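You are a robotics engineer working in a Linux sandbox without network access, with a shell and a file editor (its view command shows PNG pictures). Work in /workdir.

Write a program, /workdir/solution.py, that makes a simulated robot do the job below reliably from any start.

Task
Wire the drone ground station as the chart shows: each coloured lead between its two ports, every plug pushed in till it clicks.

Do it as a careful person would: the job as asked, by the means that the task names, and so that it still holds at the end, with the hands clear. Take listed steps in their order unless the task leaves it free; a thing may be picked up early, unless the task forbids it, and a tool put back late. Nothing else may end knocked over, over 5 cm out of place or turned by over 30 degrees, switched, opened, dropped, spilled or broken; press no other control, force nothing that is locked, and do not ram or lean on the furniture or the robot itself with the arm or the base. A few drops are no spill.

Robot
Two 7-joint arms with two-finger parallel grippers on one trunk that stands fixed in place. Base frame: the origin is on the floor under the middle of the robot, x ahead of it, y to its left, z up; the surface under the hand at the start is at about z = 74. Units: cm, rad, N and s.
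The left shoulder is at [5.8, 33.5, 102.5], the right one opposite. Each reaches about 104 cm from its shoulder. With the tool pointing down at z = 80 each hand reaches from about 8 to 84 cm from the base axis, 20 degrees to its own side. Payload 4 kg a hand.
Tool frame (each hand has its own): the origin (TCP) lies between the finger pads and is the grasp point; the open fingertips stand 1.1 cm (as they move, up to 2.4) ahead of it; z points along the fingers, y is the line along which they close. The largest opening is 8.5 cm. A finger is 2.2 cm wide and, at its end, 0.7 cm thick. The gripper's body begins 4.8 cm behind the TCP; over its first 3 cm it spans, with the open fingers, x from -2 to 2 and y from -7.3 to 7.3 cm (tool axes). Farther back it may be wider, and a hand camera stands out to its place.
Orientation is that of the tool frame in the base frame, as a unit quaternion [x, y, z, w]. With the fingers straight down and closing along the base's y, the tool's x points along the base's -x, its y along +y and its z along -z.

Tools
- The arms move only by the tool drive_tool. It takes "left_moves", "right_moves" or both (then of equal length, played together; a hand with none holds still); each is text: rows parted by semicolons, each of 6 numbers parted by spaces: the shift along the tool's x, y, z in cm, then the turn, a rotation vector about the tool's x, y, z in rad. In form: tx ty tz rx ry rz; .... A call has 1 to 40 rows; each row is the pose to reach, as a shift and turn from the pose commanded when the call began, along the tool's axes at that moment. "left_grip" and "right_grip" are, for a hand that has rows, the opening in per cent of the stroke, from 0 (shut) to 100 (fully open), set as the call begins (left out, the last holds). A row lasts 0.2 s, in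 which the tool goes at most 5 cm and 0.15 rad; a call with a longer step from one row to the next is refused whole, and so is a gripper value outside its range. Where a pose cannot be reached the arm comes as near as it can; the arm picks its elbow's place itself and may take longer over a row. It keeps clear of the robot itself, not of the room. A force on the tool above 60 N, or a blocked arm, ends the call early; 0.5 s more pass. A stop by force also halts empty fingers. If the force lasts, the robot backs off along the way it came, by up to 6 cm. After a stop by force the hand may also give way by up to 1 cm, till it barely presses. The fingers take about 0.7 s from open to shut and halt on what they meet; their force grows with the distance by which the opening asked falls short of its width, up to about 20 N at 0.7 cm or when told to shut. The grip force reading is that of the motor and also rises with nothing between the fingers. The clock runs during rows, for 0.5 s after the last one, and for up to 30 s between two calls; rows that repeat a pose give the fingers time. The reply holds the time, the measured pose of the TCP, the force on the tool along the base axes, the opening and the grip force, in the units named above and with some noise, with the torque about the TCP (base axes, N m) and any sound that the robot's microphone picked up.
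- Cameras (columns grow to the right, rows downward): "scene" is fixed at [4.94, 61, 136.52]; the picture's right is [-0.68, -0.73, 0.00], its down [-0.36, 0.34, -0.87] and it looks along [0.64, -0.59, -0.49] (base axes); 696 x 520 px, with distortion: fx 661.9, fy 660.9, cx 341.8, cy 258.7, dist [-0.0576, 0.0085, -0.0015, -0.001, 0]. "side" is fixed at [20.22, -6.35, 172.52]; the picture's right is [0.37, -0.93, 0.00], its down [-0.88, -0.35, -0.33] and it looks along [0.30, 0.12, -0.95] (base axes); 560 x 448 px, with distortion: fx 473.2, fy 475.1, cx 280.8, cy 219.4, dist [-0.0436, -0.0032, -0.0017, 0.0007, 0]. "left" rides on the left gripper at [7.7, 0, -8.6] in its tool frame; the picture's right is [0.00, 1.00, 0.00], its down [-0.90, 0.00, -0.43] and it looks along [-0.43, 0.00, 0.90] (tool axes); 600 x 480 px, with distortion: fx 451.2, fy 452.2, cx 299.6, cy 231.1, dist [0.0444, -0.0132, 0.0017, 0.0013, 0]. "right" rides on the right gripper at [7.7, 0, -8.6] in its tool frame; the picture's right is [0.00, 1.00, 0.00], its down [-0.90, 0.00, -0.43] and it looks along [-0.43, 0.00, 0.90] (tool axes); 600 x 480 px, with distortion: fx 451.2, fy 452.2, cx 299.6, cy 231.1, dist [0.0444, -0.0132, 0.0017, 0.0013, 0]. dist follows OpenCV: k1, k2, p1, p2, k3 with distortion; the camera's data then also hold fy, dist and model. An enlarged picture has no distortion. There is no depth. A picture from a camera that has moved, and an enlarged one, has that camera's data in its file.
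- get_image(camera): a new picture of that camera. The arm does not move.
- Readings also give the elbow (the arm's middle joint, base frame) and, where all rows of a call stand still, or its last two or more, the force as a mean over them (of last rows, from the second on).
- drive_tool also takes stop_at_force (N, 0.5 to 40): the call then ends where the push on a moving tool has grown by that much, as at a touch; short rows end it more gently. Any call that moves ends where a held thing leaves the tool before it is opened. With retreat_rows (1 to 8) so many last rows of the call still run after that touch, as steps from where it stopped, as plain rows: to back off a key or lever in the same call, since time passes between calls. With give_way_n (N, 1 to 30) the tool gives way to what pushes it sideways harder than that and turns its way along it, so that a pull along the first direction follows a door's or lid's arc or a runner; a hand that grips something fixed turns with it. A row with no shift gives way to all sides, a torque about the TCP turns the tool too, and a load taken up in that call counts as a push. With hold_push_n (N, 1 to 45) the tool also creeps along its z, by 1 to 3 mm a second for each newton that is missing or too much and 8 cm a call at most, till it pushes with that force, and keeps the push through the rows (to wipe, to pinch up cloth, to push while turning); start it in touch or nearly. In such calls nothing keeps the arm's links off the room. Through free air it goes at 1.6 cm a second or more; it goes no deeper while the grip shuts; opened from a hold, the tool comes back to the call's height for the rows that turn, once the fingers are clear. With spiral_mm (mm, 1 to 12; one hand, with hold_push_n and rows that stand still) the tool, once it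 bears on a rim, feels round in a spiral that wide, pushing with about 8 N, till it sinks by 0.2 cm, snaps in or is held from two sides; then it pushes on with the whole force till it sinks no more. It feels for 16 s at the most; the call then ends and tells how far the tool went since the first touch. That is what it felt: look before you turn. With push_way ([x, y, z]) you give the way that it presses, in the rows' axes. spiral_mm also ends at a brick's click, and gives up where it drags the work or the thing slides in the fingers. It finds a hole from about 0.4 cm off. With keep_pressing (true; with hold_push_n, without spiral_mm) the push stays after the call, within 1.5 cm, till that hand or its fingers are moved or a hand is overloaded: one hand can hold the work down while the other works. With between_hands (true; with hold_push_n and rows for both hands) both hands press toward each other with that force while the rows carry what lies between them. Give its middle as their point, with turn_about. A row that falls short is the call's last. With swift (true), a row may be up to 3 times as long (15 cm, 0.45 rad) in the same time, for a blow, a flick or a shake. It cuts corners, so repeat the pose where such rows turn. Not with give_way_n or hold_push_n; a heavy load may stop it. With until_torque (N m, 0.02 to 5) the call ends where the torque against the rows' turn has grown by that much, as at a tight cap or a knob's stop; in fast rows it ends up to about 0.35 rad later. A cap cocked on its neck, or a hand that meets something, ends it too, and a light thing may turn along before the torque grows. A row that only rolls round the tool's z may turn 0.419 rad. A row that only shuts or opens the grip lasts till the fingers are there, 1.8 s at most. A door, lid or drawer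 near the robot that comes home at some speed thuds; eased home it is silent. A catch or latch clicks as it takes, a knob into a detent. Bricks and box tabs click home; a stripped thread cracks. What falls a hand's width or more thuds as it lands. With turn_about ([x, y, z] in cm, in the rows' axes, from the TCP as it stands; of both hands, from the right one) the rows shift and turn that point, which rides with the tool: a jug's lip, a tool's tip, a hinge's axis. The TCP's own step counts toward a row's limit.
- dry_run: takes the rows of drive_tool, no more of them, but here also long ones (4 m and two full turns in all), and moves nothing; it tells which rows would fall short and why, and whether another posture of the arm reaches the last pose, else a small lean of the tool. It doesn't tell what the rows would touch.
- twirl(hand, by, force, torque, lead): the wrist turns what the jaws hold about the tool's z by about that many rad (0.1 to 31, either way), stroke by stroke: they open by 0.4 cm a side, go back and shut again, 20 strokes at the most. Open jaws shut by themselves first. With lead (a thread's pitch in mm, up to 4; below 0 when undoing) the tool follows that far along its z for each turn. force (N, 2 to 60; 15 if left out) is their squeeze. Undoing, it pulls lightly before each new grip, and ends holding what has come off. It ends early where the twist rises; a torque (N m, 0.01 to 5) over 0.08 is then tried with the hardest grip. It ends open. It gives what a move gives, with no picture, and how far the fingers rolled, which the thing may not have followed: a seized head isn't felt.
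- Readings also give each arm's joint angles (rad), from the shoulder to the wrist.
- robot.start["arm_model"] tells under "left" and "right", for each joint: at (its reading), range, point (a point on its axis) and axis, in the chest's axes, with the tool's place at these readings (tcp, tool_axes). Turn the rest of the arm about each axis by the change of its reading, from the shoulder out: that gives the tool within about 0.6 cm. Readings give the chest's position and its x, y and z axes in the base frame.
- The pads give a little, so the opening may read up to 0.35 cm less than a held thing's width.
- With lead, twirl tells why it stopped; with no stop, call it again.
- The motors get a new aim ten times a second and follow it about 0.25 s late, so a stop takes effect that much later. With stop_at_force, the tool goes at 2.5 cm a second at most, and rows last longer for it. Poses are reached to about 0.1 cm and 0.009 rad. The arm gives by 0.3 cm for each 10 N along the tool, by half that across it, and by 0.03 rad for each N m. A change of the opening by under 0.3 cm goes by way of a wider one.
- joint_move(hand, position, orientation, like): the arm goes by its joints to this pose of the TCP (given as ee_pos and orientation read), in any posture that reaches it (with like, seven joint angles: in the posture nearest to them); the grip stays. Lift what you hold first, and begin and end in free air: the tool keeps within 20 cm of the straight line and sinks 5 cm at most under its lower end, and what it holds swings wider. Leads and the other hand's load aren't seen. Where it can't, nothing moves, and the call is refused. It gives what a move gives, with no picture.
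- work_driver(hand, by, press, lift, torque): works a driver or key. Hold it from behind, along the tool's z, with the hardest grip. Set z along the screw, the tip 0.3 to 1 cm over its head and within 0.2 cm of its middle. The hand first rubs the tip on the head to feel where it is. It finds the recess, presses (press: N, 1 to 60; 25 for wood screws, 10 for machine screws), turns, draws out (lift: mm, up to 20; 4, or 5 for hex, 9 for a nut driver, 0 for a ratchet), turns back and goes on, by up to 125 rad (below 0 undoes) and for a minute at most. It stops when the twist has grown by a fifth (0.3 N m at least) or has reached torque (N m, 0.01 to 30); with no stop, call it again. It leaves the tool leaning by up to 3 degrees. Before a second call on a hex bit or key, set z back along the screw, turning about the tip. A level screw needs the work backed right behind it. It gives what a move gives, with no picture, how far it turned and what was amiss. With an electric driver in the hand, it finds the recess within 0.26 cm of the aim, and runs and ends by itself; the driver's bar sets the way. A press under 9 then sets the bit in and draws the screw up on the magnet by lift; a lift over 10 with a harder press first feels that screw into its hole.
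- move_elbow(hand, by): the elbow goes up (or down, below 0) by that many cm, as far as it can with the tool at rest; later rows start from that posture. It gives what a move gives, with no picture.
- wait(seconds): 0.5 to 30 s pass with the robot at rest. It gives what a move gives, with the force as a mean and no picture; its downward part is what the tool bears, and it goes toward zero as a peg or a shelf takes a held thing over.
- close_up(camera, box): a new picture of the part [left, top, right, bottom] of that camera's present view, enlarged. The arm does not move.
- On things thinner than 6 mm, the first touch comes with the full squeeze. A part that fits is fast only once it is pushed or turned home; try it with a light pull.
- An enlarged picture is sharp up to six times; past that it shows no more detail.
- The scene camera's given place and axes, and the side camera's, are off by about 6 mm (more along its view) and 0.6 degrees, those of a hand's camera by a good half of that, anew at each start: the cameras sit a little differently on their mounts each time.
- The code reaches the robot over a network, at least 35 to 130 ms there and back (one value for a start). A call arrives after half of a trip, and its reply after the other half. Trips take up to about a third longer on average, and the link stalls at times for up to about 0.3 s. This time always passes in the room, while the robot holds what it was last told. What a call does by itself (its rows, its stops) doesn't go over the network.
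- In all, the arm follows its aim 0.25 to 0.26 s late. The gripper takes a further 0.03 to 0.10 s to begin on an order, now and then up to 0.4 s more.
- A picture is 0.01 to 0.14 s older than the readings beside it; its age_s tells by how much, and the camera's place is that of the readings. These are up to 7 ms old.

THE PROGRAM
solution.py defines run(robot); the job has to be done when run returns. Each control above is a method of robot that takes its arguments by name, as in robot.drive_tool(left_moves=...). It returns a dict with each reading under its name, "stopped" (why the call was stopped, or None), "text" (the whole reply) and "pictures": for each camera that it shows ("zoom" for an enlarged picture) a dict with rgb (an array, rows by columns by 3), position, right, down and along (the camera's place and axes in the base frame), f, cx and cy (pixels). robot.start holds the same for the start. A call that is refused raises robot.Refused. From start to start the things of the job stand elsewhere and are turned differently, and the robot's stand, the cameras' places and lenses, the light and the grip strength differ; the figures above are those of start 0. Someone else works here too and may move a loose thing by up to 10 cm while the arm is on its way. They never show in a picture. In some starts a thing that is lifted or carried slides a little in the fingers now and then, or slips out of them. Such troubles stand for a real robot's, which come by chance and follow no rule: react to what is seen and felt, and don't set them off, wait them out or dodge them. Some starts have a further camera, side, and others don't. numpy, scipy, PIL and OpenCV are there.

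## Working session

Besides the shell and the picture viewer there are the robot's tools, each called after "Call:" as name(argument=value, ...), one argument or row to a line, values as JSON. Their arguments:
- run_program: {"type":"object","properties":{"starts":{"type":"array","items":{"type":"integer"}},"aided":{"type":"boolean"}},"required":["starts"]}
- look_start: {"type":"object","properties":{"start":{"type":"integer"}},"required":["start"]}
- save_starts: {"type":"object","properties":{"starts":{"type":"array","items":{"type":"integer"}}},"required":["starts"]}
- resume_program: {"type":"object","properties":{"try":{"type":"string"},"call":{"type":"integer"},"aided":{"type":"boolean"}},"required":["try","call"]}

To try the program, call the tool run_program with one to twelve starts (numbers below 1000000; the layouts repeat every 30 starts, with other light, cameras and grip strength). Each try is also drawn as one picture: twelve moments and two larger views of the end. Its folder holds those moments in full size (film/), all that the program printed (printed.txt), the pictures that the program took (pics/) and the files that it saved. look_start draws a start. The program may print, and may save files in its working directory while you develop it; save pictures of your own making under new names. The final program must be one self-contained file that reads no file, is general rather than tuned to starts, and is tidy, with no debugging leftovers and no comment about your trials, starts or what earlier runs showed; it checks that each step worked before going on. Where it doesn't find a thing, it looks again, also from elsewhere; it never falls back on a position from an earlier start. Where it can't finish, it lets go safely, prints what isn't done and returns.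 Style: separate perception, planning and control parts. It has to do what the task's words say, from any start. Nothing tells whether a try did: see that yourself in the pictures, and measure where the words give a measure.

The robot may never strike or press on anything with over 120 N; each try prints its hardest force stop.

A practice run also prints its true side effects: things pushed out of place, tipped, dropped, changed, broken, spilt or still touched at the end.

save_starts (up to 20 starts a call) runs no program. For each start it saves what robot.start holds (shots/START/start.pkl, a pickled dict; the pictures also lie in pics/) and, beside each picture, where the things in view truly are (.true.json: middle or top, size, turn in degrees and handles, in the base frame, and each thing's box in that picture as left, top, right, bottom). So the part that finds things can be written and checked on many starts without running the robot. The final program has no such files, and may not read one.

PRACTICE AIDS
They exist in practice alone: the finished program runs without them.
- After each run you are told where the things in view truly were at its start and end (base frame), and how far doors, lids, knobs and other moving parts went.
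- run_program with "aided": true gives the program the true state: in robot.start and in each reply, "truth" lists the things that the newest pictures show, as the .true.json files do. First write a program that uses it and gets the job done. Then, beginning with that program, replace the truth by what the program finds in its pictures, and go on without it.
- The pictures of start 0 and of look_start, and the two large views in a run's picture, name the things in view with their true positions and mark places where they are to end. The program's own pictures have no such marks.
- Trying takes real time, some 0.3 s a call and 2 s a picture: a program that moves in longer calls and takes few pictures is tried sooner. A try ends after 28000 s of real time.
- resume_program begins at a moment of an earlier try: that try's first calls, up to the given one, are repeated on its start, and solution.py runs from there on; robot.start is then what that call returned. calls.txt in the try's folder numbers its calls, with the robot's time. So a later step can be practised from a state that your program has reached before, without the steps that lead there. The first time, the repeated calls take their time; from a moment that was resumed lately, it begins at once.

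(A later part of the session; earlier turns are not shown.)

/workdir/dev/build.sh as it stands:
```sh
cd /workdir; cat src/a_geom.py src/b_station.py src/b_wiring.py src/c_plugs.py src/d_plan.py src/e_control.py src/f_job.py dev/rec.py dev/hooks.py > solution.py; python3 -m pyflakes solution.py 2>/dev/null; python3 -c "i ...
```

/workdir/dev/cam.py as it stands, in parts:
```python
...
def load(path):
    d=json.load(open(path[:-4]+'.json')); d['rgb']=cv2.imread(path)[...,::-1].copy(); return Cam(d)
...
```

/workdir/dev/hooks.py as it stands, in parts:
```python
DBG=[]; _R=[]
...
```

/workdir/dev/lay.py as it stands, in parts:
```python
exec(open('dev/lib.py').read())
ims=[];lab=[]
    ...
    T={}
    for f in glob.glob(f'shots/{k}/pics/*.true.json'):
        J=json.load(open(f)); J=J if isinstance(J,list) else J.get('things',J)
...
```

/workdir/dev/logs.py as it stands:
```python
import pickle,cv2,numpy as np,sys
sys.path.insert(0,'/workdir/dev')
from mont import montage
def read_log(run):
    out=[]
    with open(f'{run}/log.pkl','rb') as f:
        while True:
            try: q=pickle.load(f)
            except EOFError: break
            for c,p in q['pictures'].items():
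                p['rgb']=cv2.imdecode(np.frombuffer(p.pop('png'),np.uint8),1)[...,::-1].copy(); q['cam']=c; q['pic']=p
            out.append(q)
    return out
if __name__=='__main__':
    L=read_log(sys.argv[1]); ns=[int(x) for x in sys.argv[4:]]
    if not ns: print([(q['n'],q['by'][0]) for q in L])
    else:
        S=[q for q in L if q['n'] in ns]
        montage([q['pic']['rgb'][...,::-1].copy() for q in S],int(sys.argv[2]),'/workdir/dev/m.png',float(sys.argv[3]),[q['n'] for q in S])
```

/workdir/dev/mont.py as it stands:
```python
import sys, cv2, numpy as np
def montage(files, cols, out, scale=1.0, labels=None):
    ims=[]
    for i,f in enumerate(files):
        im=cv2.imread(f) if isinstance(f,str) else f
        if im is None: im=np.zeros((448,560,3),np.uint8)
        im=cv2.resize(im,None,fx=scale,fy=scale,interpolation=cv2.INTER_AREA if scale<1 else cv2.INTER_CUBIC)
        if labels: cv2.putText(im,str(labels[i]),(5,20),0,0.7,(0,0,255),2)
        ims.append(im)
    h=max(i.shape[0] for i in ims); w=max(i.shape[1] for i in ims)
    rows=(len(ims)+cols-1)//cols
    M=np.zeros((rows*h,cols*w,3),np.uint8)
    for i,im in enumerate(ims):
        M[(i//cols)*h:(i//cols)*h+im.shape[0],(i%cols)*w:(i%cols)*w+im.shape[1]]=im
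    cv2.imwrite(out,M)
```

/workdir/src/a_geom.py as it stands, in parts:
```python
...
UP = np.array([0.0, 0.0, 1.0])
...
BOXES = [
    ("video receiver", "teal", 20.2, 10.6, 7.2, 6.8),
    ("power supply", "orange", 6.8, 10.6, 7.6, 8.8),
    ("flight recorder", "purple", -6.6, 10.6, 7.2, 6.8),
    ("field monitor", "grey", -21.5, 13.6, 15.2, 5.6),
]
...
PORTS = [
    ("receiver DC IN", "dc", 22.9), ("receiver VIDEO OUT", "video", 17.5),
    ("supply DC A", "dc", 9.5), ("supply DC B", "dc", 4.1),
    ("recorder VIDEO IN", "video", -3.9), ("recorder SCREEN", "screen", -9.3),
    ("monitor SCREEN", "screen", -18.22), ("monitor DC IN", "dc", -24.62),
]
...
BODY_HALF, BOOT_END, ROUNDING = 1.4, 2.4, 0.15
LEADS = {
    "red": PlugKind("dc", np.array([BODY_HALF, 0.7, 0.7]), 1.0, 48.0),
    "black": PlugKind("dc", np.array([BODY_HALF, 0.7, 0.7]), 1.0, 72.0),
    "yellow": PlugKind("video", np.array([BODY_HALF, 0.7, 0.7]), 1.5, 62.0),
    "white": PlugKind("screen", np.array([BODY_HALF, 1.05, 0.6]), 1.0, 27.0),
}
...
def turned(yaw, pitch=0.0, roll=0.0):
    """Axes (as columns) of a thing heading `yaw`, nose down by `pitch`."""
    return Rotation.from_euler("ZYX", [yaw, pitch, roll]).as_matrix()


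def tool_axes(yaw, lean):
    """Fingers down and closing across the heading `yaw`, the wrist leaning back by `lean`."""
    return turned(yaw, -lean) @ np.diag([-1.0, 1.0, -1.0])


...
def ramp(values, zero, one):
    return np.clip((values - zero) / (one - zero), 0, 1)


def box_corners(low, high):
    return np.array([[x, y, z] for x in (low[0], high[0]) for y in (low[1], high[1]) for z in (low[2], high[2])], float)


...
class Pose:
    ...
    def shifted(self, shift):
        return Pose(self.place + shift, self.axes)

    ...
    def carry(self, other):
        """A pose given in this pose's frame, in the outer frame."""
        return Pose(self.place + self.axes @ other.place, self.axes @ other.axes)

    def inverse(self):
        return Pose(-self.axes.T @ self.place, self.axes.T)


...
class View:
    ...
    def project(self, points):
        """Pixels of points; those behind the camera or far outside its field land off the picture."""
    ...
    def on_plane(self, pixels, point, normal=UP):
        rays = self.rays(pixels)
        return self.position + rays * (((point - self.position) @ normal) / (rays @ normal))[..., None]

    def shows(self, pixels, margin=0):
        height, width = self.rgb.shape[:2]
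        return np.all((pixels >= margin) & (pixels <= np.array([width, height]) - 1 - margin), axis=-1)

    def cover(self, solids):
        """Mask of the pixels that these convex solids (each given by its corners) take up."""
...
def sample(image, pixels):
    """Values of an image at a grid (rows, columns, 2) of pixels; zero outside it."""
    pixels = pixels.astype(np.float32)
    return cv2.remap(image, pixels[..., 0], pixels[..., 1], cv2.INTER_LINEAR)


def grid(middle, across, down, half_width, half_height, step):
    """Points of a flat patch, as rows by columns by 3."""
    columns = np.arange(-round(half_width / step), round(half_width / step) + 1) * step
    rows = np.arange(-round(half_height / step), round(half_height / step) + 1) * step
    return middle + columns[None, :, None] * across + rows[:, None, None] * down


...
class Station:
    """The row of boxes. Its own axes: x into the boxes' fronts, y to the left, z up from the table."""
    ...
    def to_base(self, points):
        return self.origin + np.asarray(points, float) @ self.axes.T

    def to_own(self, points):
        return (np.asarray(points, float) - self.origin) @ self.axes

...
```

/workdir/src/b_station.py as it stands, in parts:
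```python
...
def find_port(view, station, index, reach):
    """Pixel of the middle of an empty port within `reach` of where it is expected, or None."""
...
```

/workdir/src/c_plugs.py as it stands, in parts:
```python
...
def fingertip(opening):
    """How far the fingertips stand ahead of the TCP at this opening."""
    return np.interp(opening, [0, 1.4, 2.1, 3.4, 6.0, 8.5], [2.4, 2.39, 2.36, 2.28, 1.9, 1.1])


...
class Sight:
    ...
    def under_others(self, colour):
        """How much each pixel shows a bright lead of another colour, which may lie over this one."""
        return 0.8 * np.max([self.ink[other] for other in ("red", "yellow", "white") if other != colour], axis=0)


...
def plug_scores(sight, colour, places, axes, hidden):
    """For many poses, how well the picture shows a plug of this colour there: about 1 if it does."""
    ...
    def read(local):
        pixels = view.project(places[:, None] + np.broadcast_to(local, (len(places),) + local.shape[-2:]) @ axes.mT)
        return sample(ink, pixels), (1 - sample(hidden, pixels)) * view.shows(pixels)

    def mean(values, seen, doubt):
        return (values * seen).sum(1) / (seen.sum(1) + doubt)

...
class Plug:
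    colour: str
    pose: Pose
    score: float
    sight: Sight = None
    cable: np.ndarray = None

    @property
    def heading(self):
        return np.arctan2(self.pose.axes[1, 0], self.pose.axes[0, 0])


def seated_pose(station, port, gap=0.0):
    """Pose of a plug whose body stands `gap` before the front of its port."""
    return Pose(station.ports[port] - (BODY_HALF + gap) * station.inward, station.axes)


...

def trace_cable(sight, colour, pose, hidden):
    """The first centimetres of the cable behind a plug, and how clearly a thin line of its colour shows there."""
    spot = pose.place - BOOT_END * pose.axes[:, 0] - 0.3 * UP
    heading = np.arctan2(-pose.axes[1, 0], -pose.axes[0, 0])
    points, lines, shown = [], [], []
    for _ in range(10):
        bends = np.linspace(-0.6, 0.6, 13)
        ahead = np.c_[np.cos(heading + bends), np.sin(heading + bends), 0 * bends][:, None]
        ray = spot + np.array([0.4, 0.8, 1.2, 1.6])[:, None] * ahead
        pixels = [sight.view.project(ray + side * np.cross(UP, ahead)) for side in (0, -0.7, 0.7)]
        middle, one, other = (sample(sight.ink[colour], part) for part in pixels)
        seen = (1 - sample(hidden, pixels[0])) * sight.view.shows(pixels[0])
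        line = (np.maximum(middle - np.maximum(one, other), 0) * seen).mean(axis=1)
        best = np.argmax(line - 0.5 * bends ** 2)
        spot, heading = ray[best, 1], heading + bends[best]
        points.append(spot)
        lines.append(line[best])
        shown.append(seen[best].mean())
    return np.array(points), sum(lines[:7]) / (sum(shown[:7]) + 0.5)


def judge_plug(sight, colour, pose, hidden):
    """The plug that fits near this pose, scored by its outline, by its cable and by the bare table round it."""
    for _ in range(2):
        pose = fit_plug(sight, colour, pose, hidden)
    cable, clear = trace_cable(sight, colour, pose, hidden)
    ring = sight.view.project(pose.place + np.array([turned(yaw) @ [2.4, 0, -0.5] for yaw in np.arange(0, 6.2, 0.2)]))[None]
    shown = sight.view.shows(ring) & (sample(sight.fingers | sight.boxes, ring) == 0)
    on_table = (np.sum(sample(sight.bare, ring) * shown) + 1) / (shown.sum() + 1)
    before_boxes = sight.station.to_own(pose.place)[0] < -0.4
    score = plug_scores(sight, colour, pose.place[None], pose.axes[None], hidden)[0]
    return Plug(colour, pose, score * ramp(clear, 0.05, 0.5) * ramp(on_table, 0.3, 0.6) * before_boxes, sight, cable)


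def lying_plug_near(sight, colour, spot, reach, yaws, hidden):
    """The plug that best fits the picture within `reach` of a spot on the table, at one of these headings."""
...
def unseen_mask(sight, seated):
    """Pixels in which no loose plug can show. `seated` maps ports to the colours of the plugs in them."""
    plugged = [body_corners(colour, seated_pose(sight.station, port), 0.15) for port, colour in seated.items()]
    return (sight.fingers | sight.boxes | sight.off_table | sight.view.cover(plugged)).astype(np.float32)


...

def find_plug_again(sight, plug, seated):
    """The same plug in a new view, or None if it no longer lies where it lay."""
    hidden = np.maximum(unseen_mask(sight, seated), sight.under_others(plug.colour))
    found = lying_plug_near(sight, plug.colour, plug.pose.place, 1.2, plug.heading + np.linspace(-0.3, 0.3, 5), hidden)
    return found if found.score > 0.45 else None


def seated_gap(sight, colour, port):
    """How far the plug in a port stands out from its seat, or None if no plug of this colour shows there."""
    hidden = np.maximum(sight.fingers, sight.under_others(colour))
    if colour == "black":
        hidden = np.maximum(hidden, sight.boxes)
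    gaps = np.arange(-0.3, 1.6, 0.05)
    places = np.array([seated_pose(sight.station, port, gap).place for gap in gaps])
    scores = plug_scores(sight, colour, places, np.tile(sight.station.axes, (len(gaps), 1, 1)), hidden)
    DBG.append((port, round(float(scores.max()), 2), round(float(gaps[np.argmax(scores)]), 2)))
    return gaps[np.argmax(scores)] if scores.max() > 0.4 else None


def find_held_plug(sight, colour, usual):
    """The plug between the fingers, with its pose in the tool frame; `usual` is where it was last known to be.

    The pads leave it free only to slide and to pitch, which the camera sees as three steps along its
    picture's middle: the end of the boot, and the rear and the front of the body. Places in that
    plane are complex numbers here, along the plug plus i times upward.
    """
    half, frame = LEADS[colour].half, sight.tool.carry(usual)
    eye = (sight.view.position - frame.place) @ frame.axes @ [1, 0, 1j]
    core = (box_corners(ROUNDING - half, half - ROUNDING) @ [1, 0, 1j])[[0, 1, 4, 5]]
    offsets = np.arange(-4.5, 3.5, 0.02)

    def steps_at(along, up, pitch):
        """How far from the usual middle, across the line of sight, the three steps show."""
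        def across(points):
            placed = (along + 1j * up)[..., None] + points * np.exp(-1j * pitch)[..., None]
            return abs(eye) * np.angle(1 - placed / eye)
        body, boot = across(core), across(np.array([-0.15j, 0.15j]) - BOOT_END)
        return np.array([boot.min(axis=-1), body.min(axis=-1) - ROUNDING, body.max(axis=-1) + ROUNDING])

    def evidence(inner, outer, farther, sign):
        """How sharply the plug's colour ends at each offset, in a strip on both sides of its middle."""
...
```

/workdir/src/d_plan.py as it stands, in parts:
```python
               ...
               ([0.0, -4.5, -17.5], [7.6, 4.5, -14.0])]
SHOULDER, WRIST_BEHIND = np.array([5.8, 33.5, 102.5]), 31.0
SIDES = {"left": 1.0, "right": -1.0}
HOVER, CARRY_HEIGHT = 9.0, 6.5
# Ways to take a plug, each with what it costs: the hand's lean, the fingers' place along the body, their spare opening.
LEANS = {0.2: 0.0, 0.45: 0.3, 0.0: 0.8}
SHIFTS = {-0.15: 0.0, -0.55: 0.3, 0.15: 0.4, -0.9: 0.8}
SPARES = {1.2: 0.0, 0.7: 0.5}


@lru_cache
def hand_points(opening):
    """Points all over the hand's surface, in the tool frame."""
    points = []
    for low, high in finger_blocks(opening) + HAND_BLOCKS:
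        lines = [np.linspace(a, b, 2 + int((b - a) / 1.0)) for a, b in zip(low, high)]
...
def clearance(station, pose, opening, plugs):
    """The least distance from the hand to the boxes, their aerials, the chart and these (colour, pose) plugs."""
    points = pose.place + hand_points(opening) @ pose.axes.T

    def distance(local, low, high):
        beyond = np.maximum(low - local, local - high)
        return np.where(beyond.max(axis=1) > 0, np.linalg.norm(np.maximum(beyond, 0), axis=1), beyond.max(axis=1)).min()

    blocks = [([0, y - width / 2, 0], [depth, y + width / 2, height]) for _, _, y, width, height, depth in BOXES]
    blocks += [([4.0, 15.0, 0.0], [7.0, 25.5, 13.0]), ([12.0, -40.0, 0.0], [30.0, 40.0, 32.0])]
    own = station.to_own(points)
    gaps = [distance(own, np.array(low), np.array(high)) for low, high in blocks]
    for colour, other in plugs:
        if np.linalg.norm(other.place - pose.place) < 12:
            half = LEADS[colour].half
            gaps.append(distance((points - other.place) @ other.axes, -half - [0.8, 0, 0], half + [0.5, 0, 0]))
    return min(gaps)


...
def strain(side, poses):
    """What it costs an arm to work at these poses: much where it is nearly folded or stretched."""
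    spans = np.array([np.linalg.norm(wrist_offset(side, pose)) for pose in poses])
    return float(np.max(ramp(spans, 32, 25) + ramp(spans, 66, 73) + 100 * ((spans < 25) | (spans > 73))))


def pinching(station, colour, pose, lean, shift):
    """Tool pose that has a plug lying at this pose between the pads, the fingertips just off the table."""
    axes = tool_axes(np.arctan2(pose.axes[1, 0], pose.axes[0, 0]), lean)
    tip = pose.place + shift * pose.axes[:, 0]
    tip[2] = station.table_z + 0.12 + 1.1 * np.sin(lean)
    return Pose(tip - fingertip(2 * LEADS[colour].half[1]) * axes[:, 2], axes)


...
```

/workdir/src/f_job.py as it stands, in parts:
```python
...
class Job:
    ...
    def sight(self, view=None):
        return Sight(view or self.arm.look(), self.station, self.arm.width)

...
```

View /workdir/dev/m.png

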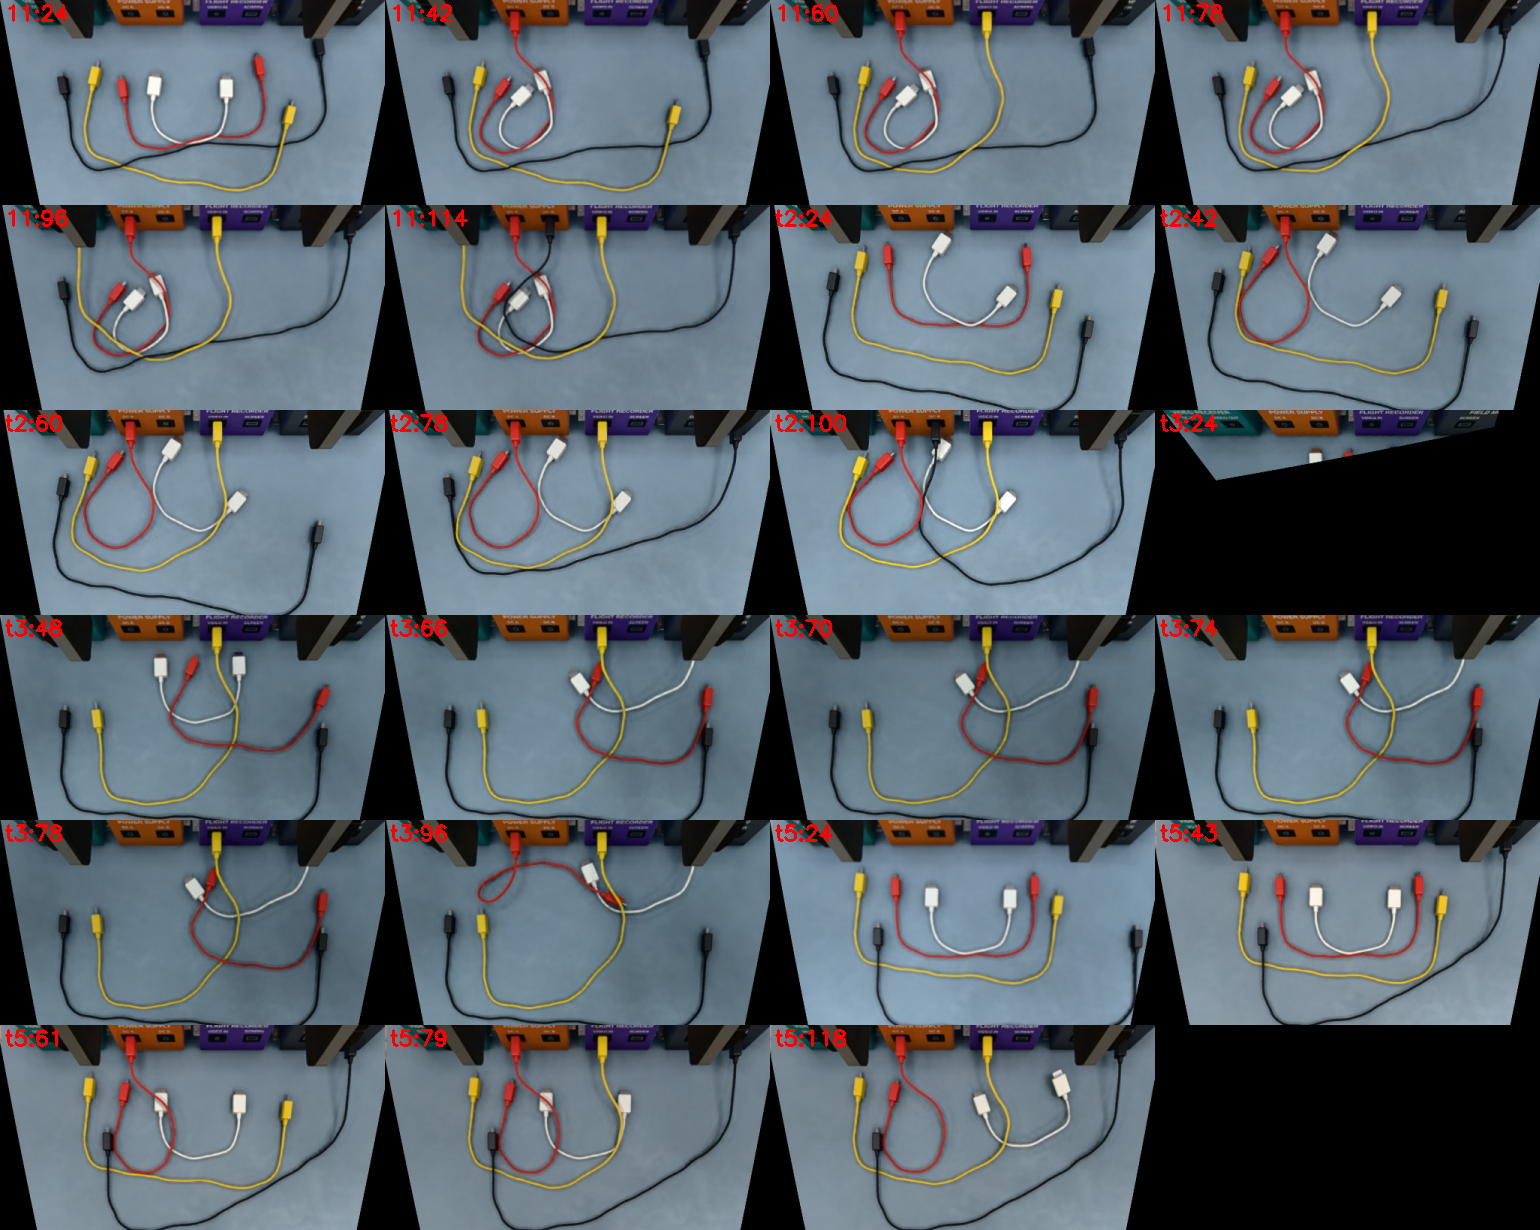

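```bash
cd /workdir && cp -r src dev/src_011 && python3 - <<'EOF'
def sub(path, old, new):
    s=open(path).read(); assert s.count(old)==1,(path,old,s.count(old)); open(path,'w').write(s.replace(old,new))
def cut(path, start, end, new):
    s=open(path).read(); a=s.index(start); b=s.index(end,a) if end else len(s); open(path,'w').write(s[:a]+new+s[b:])
P='src/c_plugs.py'
sub(P,'''    sight: Sight = None
    cable: np.ndarray = None
''','''    sights: tuple = ()
    cable: np.ndarray = None
''')
cut(P,'def trace_cable','def judge_plug','''def trace_cable(sight, colour, pose, hidden):
    """The first hand's length of the cable behind a plug.

    Returns rows of (x, y, z, heading, how clearly a thin line of its colour shows), and that clarity near the plug.
    """
    spot = pose.place - BOOT_END * pose.axes[:, 0] - 0.3 * UP
    heading = np.arctan2(-pose.axes[1, 0], -pose.axes[0, 0])
    points, shown = [], []
    for _ in range(18):
        bends = np.linspace(-0.6, 0.6, 13)
        ahead = np.c_[np.cos(heading + bends), np.sin(heading + bends), 0 * bends][:, None]
        ray = spot + np.array([0.4, 0.8, 1.2, 1.6])[:, None] * ahead
        pixels = [sight.view.project(ray + side * np.cross(UP, ahead)) for side in (0, -0.7, 0.7)]
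        middle, one, other = (sample(sight.ink[colour], part) for part in pixels)
        seen = (1 - sample(hidden, pixels[0])) * sight.view.shows(pixels[0])
        line = (np.maximum(middle - np.maximum(one, other), 0) * seen).mean(axis=1)
        best = np.argmax(line - 0.5 * bends ** 2)
        spot, heading = ray[best, 1], heading + bends[best]
        points.append([*spot, heading, line[best]])
        shown.append(seen[best].mean())
    points = np.array(points)
    return points, points[:7, 4].sum() / (sum(shown[:7]) + 0.5)


''')
sub(P,'* before_boxes, sight, cable)','* before_boxes, (sight,), cable)')
cut(P,'def find_plug_again','def find_held_plug','''def find_plug_again(sight, plug, seated):
    """The same plug in a new view, or None if it no longer lies where it lay.

    If the two lines of sight meet above the table, the plug rests on something or hangs from its cable.
    """
    hidden = np.maximum(unseen_mask(sight, seated), sight.under_others(plug.colour))
    level = np.r_[plug.pose.place[:2], sight.station.table_z + LEADS[plug.colour].half[2]]
    first = plug.sights[0].view
    before = first.on_plane(first.project(plug.pose.place), level)
    found = lying_plug_near(sight, plug.colour, level, 1.5, plug.heading + np.linspace(-0.3, 0.3, 5), hidden)
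    if found.score < 0.45:
        return None
    old, new = (way / way[2] for way in (first.position - before, sight.view.position - found.pose.place))
    apart = before - found.pose.place
    height = apart @ (new - old) / max((new - old) @ (new - old), 0.2)
    if height > 0.35 and np.linalg.norm(apart - height * (new - old)) < 0.5:
        found.pose = found.pose.shifted(height * new)
    found.sights = (plug.sights[0], sight)
    return found


def gap_at_port(sight, colour, port):
    """How far the plug in a port stands out from its seat: infinite if there is none, None if this view can't tell."""
    if find_port(sight.view, sight.station, port, 0.3) is not None:
        return np.inf
    hidden = np.maximum(sight.fingers, sight.under_others(colour))
    gaps = np.arange(-0.3, 1.6, 0.05)
    places = np.array([seated_pose(sight.station, port, gap).place for gap in gaps])
    pixels = sight.view.project(places[None, 6:30])
    in_view = np.mean(sight.view.shows(pixels, 15) * (1 - sample(hidden, pixels))) > 0.8
    if colour == "black":
        hidden = np.maximum(hidden, sight.boxes)
    scores = plug_scores(sight, colour, places, np.tile(sight.station.axes, (len(gaps), 1, 1)), hidden)
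    DBG.append((port, round(float(scores.max()), 2), round(float(gaps[np.argmax(scores)]), 2), bool(in_view)))
    if not in_view or 0.2 < scores.max() < 0.45:
        return None
    return gaps[np.argmax(scores)] if scores.max() > 0.2 else np.inf


''')

P='src/d_plan.py'
cut(P,'SHOULDER, WRIST','@lru_cache\ndef hand_points','''SHOULDER, WRIST_BEHIND = np.array([5.8, 33.5, 102.5]), 31.0
SIDES = {"left": 1.0, "right": -1.0}
# What stands round the leads, in the station's axes: the boxes, the aerials, the chart and the battery stand.
OBSTACLES = [([0, y - width / 2, 0], [depth, y + width / 2, height]) for _, _, y, width, height, depth in BOXES]
OBSTACLES += [([4, 15, 0], [7, 25.5, 13]), ([12, -40, 0], [30, 40, 32]),
              ([-17.5, -46, 0], [0, -34.5, 2.5]), ([-15.5, -44, 0], [-2.5, -36.2, 7.8])]
HOVER, CARRY_HEIGHT, CABLE_WIDTH = 9.0, 8.5, 0.55
# Ways to take a plug, each with what it costs: the hand's lean, the fingers' place along the body, their spare opening.
LEANS = {0.2: 0.0, 0.45: 0.3, 0.35: 0.4, 0.0: 0.7}
SHIFTS = {-0.15: 0.0, -0.55: 0.3, 0.15: 0.4, -0.9: 0.8}
SPARES = {1.2: 0.0, 0.7: 0.5}


''')
sub(P,'''    blocks = [([0, y - width / 2, 0], [depth, y + width / 2, height]) for _, _, y, width, height, depth in BOXES]
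    blocks += [([4.0, 15.0, 0.0], [7.0, 25.5, 13.0]), ([12.0, -40.0, 0.0], [30.0, 40.0, 32.0])]
''','')
sub(P,'for low, high in blocks]','for low, high in OBSTACLES]')
sub(P,"the boxes, their aerials, the chart and these","the obstacles and to these")
cut(P,'def pinching',None,'''def pinching(pose, half, lean, shift):
    """Tool pose that has a thing of these half sizes between the pads, the fingertips just above its underside."""
    axes = tool_axes(np.arctan2(pose.axes[1, 0], pose.axes[0, 0]), lean)
    tip = pose.place + shift * pose.axes[:, 0] + (0.12 + 1.1 * np.sin(lean) - half[2]) * UP
    return Pose(tip - fingertip(2 * half[1]) * axes[:, 2], axes)


def backed_off(pose, distance):
    return pose.shifted(-distance * pose.axes[:, 2])


def carrying_way(station, colour, start, goal, beyond=0.0):
    """Tool poses that take a held plug from `start` to `goal`.

    The farther it goes, the higher it is lifted, so that its cable passes over the plugs on the table;
    going `beyond` the goal and back lays the cable down in line with it.
    """
    here, there = station.to_own(start.place), station.to_own(goal.place)
    height = np.clip(0.7 * abs(there[1] - here[1]), CARRY_HEIGHT, max(0.35 * LEADS[colour].length, CARRY_HEIGHT))
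    back = -8.0 - 0.7 * (height - CARRY_HEIGHT)
    way = [Pose(station.to_base([min(own[0], back), own[1], max(own[2], height)]), pose.axes)
           for own, pose in ((here, start), (there, goal))]
    if beyond:
        way[1] = way[1].shifted(beyond * station.left)
        way.append(way[1].shifted((CARRY_HEIGHT - height) * UP))
    return way + [goal]


def clutter(sight, colour, pose, half, lean, shift, spare):
    """How much of other things a picture shows where the fingers have to go, and over what they are to take."""
    own = 1 - sight.view.cover([pose.place + box_corners(-half - 0.15, half + 0.15) @ pose.axes.T])
    others = np.max([ink for other, ink in sight.ink.items() if other != colour], axis=0) * (1 - sight.fingers)
    things = np.maximum(others, sight.ink[colour]) * (own & ~(sight.fingers | sight.boxes))

    def share(image, across, half_width, height):
        middle = np.array([shift - (height + half[2]) * np.tan(lean), across, height])
        patch = grid(middle, *np.eye(3)[:2], 1.2, half_width, 0.1)
        return sample(image, sight.view.project(pose.place + patch @ pose.axes.T)).mean()

    lane = (spare / 2 + 0.9) / 2
    beside = sum(share(things, side * (half[1] + lane), lane, height) for side in (-1, 1) for height in (-0.4, 0.6))
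    return 2.5 * beside + 20 * max(share(others, 0, max(half[1] - 0.3, 0.1), half[2]) - 0.03, 0)


def clutter_cost(plug, pose, half, lean, shift, spare):
    amount = np.mean([clutter(sight, plug.colour, pose, half, lean, shift, spare) for sight in plug.sights])
    return amount + 4 * ramp(amount, 0.6, 1.4)


class Layout:
    """The leads as they lie now: which port each loose plug is for, and in which order to take them."""

    def __init__(self, station, wiring, seated, plugs):
        self.station, self.seated, self.plugs = station, seated, plugs
        self.spans = {colour: [PORTS[port][2] for port, wired in enumerate(wiring) if wired == colour][::-1]
                      for colour in LEADS}
        self.short = min(LEADS, key=lambda colour: LEADS[colour].length)
        self.places = [station.to_own(plug.pose.place)[:2] for plug in plugs]
        self.ports = [self.port_for(index, wiring) for index in range(len(plugs))]
        self.goals = [PORTS[port][2] for port in self.ports]

    def partners(self, index):
        """The other loose plug of the same lead, as a list of one or none."""
        return [other for other, plug in enumerate(self.plugs) if plug.colour == self.plugs[index].colour and other != index]

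    def port_for(self, index, wiring):
        """Of a lead's two loose plugs, the left one takes the left port."""
        free = [port for port, colour in enumerate(wiring) if colour == self.plugs[index].colour and port not in self.seated]
        along = self.places[index][1]
        for other in self.partners(index):
            return free[0] if along > self.places[other][1] else free[-1]
        return min(free, key=lambda port: abs(PORTS[port][2] - along))

    def in_loop(self, colour, places):
        """How surely these places lie inside the loop that a lead makes between its ports, or under it."""
        right, left = self.spans[colour]
        depth = 3 + (LEADS[colour].length - (left - right)) / 2
        x, y = np.moveaxis(np.asarray(places)[..., :2], -1, 0)
        return ramp(np.minimum(y - right, left - y), -4, -1.5) * ramp(x + depth, -4, -2)

    def in_the_way(self, index):
        """Whether a plug lies where the shortest lead will hang, or hangs already."""
        return self.plugs[index].colour != self.short and self.in_loop(self.short, self.places[index]) > 0.4

    def harm(self, first, later, first_alone, later_alone):
        """The trouble that plugging in one makes for another; a plug is alone once its lead's other end is in."""
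        colour, start, goal = self.plugs[first].colour, self.places[first][1], self.goals[first]
        other, here, there = self.plugs[later].colour, self.places[later], self.goals[later]
        if colour == other:
            room = np.sign(goal - there) * (goal - here[1])
            return 150 / LEADS[colour].length * (ramp(room, 9, -3) + ramp(room, -2, -8))
        if colour == self.short:
            return 2.0 * self.in_the_way(later) * first_alone
        back = np.arange(2.0, 19.0)
        leg = np.c_[-back, goal + np.clip(start - goal, -16, 16) * (0.2 if first_alone else 0.42) * ramp(back, 4, 13)]
        covered = 4.0 * np.max(np.exp(-(np.linalg.norm(leg - here, axis=1) / 2.4) ** 2))
        ends = [later] + self.partners(later)
        if not later_alone and abs(self.goals[ends[-1]] - here[1]) > LEADS[other].length - 10:
            covered *= 0.2
        passed = any((self.places[end][1] - start) * (self.places[end][1] - goal) < 0 for end in ends)
        hooked = 1.5 * (passed and (goal - here[1]) * (goal - there) < 0)
        right, left = self.spans[colour]
        fenced = first_alone * self.in_loop(colour, here) * (not right < there < left) * (5.0 if left - right < 15 else 1.5)
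        return covered + hooked + fenced

    def order_costs(self):
        """For each plug, what going first costs against the best order of them all."""
        harm = lru_cache(maxsize=None)(self.harm)

        def leading(first, rest):
            alone = [rest.isdisjoint(self.partners(index)) for index in range(len(self.plugs))]
            return sum(harm(first, later, alone[first], alone[later]) for later in rest) + least(rest)

        @lru_cache(maxsize=None)
        def least(rest):
            return min((leading(first, rest - {first}) for first in rest), default=0.0)

        everyone = frozenset(range(len(self.plugs)))
        return [leading(first, everyone - {first}) - least(everyone) for first in range(len(self.plugs))]

    def bodies(self, but=None):
        """All plugs, in their ports or loose, as (colour, pose)."""
        return ([(colour, seated_pose(self.station, port)) for port, colour in self.seated.items()]
                + [(plug.colour, plug.pose) for plug in self.plugs if plug is not but])

    def body_grasps(self, index, purposes):
        """The ways to take a plug by its body; `purposes` gives what each purpose costs."""
        plug, port = self.plugs[index], self.ports[index]
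        half = LEADS[plug.colour].half
        for lean, shift, spare in product(LEANS, SHIFTS, SPARES):
            pose, opening = pinching(plug.pose, half, lean, shift), 2 * half[1] + spare
            room = min(clearance(self.station, backed_off(pose, back), opening, self.bodies(plug)) for back in (0, 3))
            if room < 0.1:
                continue
            seating = seated_pose(self.station, port).carry(plug.pose.inverse().carry(pose))
            fit = clearance(self.station, seating, 2 * half[1], [])
            cost = LEANS[lean] + SHIFTS[shift] + SPARES[spare] + ramp(room, 0.5, 0.1)
            cost += clutter_cost(plug, plug.pose, half, lean, shift, spare)
            for side, (purpose, extra) in product(SIDES, purposes.items()):
                if purpose == "plug in":
                    extra += strain(side, [seating]) + ramp(fit, 0.5, 0.2) + 100 * (fit < 0.2)
                yield Grasp(cost + extra + strain(side, [pose]), plug, port, side, purpose, (lean, shift), pose, opening)

    def cable_grasps(self, index, extra):
        """The ways to pinch a plug's cable, so as to draw the plug out from where it can't be taken."""
        plug, half = self.plugs[index], np.array([1.5, CABLE_WIDTH / 2, CABLE_WIDTH / 2])
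        for step in range(0, len(plug.cable) - 1, 2):
            near = plug.cable[max(step - 1, 0):step + 2]
            if near[:, 4].mean() < 0.4 or plug.cable[:step + 1, 4].mean() < 0.3:
                continue
            place = np.r_[plug.cable[step, :2], self.station.table_z + half[2]]
            for turn, lean in product((0, np.pi), (0.0, 0.2, 0.45)):
                site = Pose(place, turned(near[:, 3].mean() + turn))
                pose, opening = pinching(site, half, lean, 0.0), CABLE_WIDTH + 1.4
                room = min(clearance(self.station, backed_off(pose, back), opening, self.bodies()) for back in (0, 3))
                if room > 0.1:
                    cost = extra + 0.08 * step + lean + ramp(room, 0.5, 0.1) + clutter_cost(plug, site, half, lean, 0.0, 1.4)
                    for side in SIDES:
                        yield Grasp(cost + strain(side, [pose]), plug, self.ports[index], side, "draw out", (lean, step), pose, opening)

    def grasps(self):
        """All ways to go on, each with its cost."""
        order = self.order_costs()
        short = [index for index, plug in enumerate(self.plugs) if plug.colour == self.short]
        blocking = [index for index in range(len(self.plugs)) if self.in_the_way(index)]
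        found = []
        for index, plug in enumerate(self.plugs):
            doubt = 3 * ramp(plug.score, 0.8, 0.45)
            costs = {"plug in": order[index], "set aside": order[index] + 3.0, "draw out": order[index] + 3.5}
            if index in short and blocking:
                costs["plug in"] += 4.0
            elif index in blocking and short:
                due = min(order[other] for other in short)
                costs.update({"set aside": min(due + 0.5, costs["set aside"]), "draw out": min(due + 3.0, costs["draw out"])})
            elif index in blocking:
                costs.update({"plug in": order[index] + 8.0, "set aside": order[index] + 8.0})
            found += self.cable_grasps(index, costs.pop("draw out") + doubt)
            found += self.body_grasps(index, {purpose: cost + doubt for purpose, cost in costs.items()})
        return [grasp for grasp in found if grasp.cost < 100]

    def resting_poses(self, grasp, sight):
        """Poses in which to leave the plug on the table, clear of other things; the best first."""
        plug, station = grasp.plug, self.station
        now, goal = station.to_own(plug.pose.place)[:2], PORTS[grasp.port][2]
        spots = grid(np.array([-14.0, 0, LEADS[plug.colour].half[2]]), *np.eye(3)[:2], 8, 27, 1.0).reshape(-1, 3)
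        patch = grid(np.array([-0.3, 0, 0]), *np.eye(3)[:2], 2.5, 2.75, 0.25).reshape(-1, 3)
        pixels = sight.view.project(station.to_base(spots[:, None] + patch))
        things = np.max([ink for other, ink in sight.ink.items() if other != plug.colour], axis=0)
        shown = sight.view.shows(pixels) & (sample(sight.fingers, pixels) == 0)
        costs = 25 * np.where(shown, sample(things, pixels), 0.15).mean(axis=1)
        for port in self.seated:
            costs += 5 * ramp(np.abs(spots[:, 1] - PORTS[port][2]), 4.5, 2.5) * ramp(spots[:, 0], -14, -9)
        outward = np.sign(2 * goal - sum(self.spans[plug.colour]))
        wish, yaw = (now + [-11, goal]) / 2, 0.0
        if plug.colour == self.short:
            wish, yaw = np.array([-11.5, goal + 5 * outward]), 0.6 * outward
        else:
            costs += 6 * self.in_loop(self.short, spots + [2, 0, 0])
            wish = now if self.in_loop(self.short, now) > 0.4 else wish
        costs += 0.15 * np.linalg.norm(spots[:, :2] - wish, axis=1)
        axes = turned(station.yaw + yaw)
        if grasp.purpose == "draw out":
            axes, shifts = plug.pose.axes, station.to_base(spots) - plug.pose.place
            pull = grasp.pose.place - plug.pose.place
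            lengths = np.linalg.norm(shifts, axis=1) + 1e-6
            along = shifts[:, :2] @ pull[:2] / (lengths * np.linalg.norm(pull[:2]))
            costs += 8 * ramp(along, 0.6, -0.2) + 8 * ramp(lengths, 5, 3) + 4 * ramp(lengths, 11, 16)
        return [Pose(station.to_base(spots[index]), axes) for index in np.argsort(costs)]


@dataclass
class Grasp:
    """One way to take a lead: by a plug, to "plug in" or "set aside", or by its cable, to "draw out" that plug."""
    cost: float
    plug: Plug
    port: int
    side: str
    purpose: str
    style: tuple
    pose: Pose
    opening: float

    @property
    def holding(self):
        """The plug's pose in the tool frame when the grasp goes as planned."""
        return self.pose.inverse().carry(self.plug.pose)

''')
sub(P,'''    return float(np.max(ramp(spans, 32, 25) + ramp(spans, 66, 73) + 100 * ((spans < 25) | (spans > 73))))''',
'''    twists = np.array([SIDES[side] * np.arctan2(pose.axes[0, 1], pose.axes[1, 1]) for pose in poses])
    awkward = ramp(spans, 32, 25) + ramp(spans, 66, 73) + 3 * ramp(twists, 0.5, 1.4) + 3 * ramp(twists, -2.2, -3.0)
    return float(np.max(awkward + 100 * ((spans < 25) | (spans > 73) | (twists > 1.7))))''')
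sub(P,"much where it is nearly folded or stretched.","much where it is nearly folded, stretched or twisted.")
EOF
cat > dev/ord.py <<'EOF'
exec(open('dev/lib.py').read())
W=['red','yellow','red','black','yellow','white','white','black']; NM=['rL','yL','rR','bL','yR','wL','wR','bR']
for k in range(30):
    T={}; bat=[]
    for f in glob.glob(f'shots/{k}/pics/*.true.json'):
        J=json.load(open(f)); J=J if isinstance(J,list) else J.get('things',J)
        for t in J:
            c=t.get('centre',t.get('middle',[0]*3))
            if t['name'].endswith('plug'): T[(t['name'],tuple(np.round(c,1)))]=t
            if t['name']=='battery cell': bat.append(c)
    if len(T)<8 or not bat: print(k,'incomplete',len(T)); continue
    bat=np.array(bat); st=Station(np.array([bat[:,0].min()+14.1,bat[:,1].max()+37.5,74]),0.0)
    pl=[Plug(n.split()[0],Pose(np.array(c),np.eye(3)),1) for n,c in T]; seated={}; out=[]
    while pl:
        L=Layout(st,W,seated,pl); oc=L.order_costs(); i=min(range(len(pl)),key=lambda j:(round(oc[j],1),[7,1,2,6,5,4,3,0].index(L.ports[j])))
        if pl[i].colour=='white':
            for j in range(len(pl)):
                if L.in_the_way(j): out.append('('+NM[L.ports[j]]+')'); pl[j].pose=Pose(st.to_base([-19,L.places[j][1],0.7]),np.eye(3))
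        if L.ports[i]==6:
            for j in L.partners(i): pl[j].pose=Pose(st.to_base([-11.4,-3.3,0.6]),np.eye(3))
        out.append(NM[L.ports[i]]); seated={**seated,L.ports[i]:pl[i].colour}; pl=pl[:i]+pl[i+1:]
    print(k,st.origin[:2].round(),' '.join(out))
EOF
python3 dev/ord.py
```

```text
0 [64.  3.] rR (yR) wR wL yR bL rL bR yL
1 [64. -2.] bR rR (yR) wR yL wL bL rL yR
2 [59.  8.] bR rR (yR) wR wL yR bL rL yL
3 [49. 13.] yL (yR) wR wL bL rL rR bR yR
4 [64. 13.] bR rR (yR) wR yL wL bL rL yR
5 [59.  8.] bR rR (yR) wR wL yR bL rL yL
6 [64.  8.] bR rR (yR) wR wL yR bL rL yL
7 [54. -7.] bR rR wR wL yR bL rL yL
8 [54. 13.] bR rR (yR) wR wL yR bL rL yL
9 incomplete 0
10 [69. -2.] bR rR (yR) wR wL yR bL rL yL
11 [59. -2.] bR rR (yR) wR wL yR bL rL yL
12 [59.  8.] bR rR (yR) wR wL yR bL rL yL
13 [59.  3.] (rR) wR wL bL rL yL rR yR bR
14 [64.  8.] bR rR (yR) wR wL yR bL rL yL
15 [64.  3.] bR rR wR wL yR bL rL yL
16 [54.  8.] bR rR (yR) wR wL bL yL rL yR
17 [69.  3.] bR rR (yR) wR wL yR bL rL yL
18 incomplete 0
19 [59.  8.] bR rR (yR) wR wL yR bL rL yL
20 [54.  8.] bR rR (yR) wR wL bL yL rL yR
21 incomplete 0
22 [59.  8.] bR rR (yR) wR wL bL yL rL yR
23 [59. 13.] bR rR (yR) wR wL yR bL rL yL
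24 [59.  3.] (rR) wR wL rL yL bL rR yR bR
25 [54. -2.] bR rR (yR) wR wL yR bL rL yL
26 [64. -2.] bR rR (yR) wR yL wL bL rL yR
27 [54. -7.] bR rR (yR) wR wL yR bL rL yL
28 [64.  8.] bR rR (yR) wR wL yR bL rL yL
29 [64. -2.] bR rR (yR) wR wL yR bL rL yL
```

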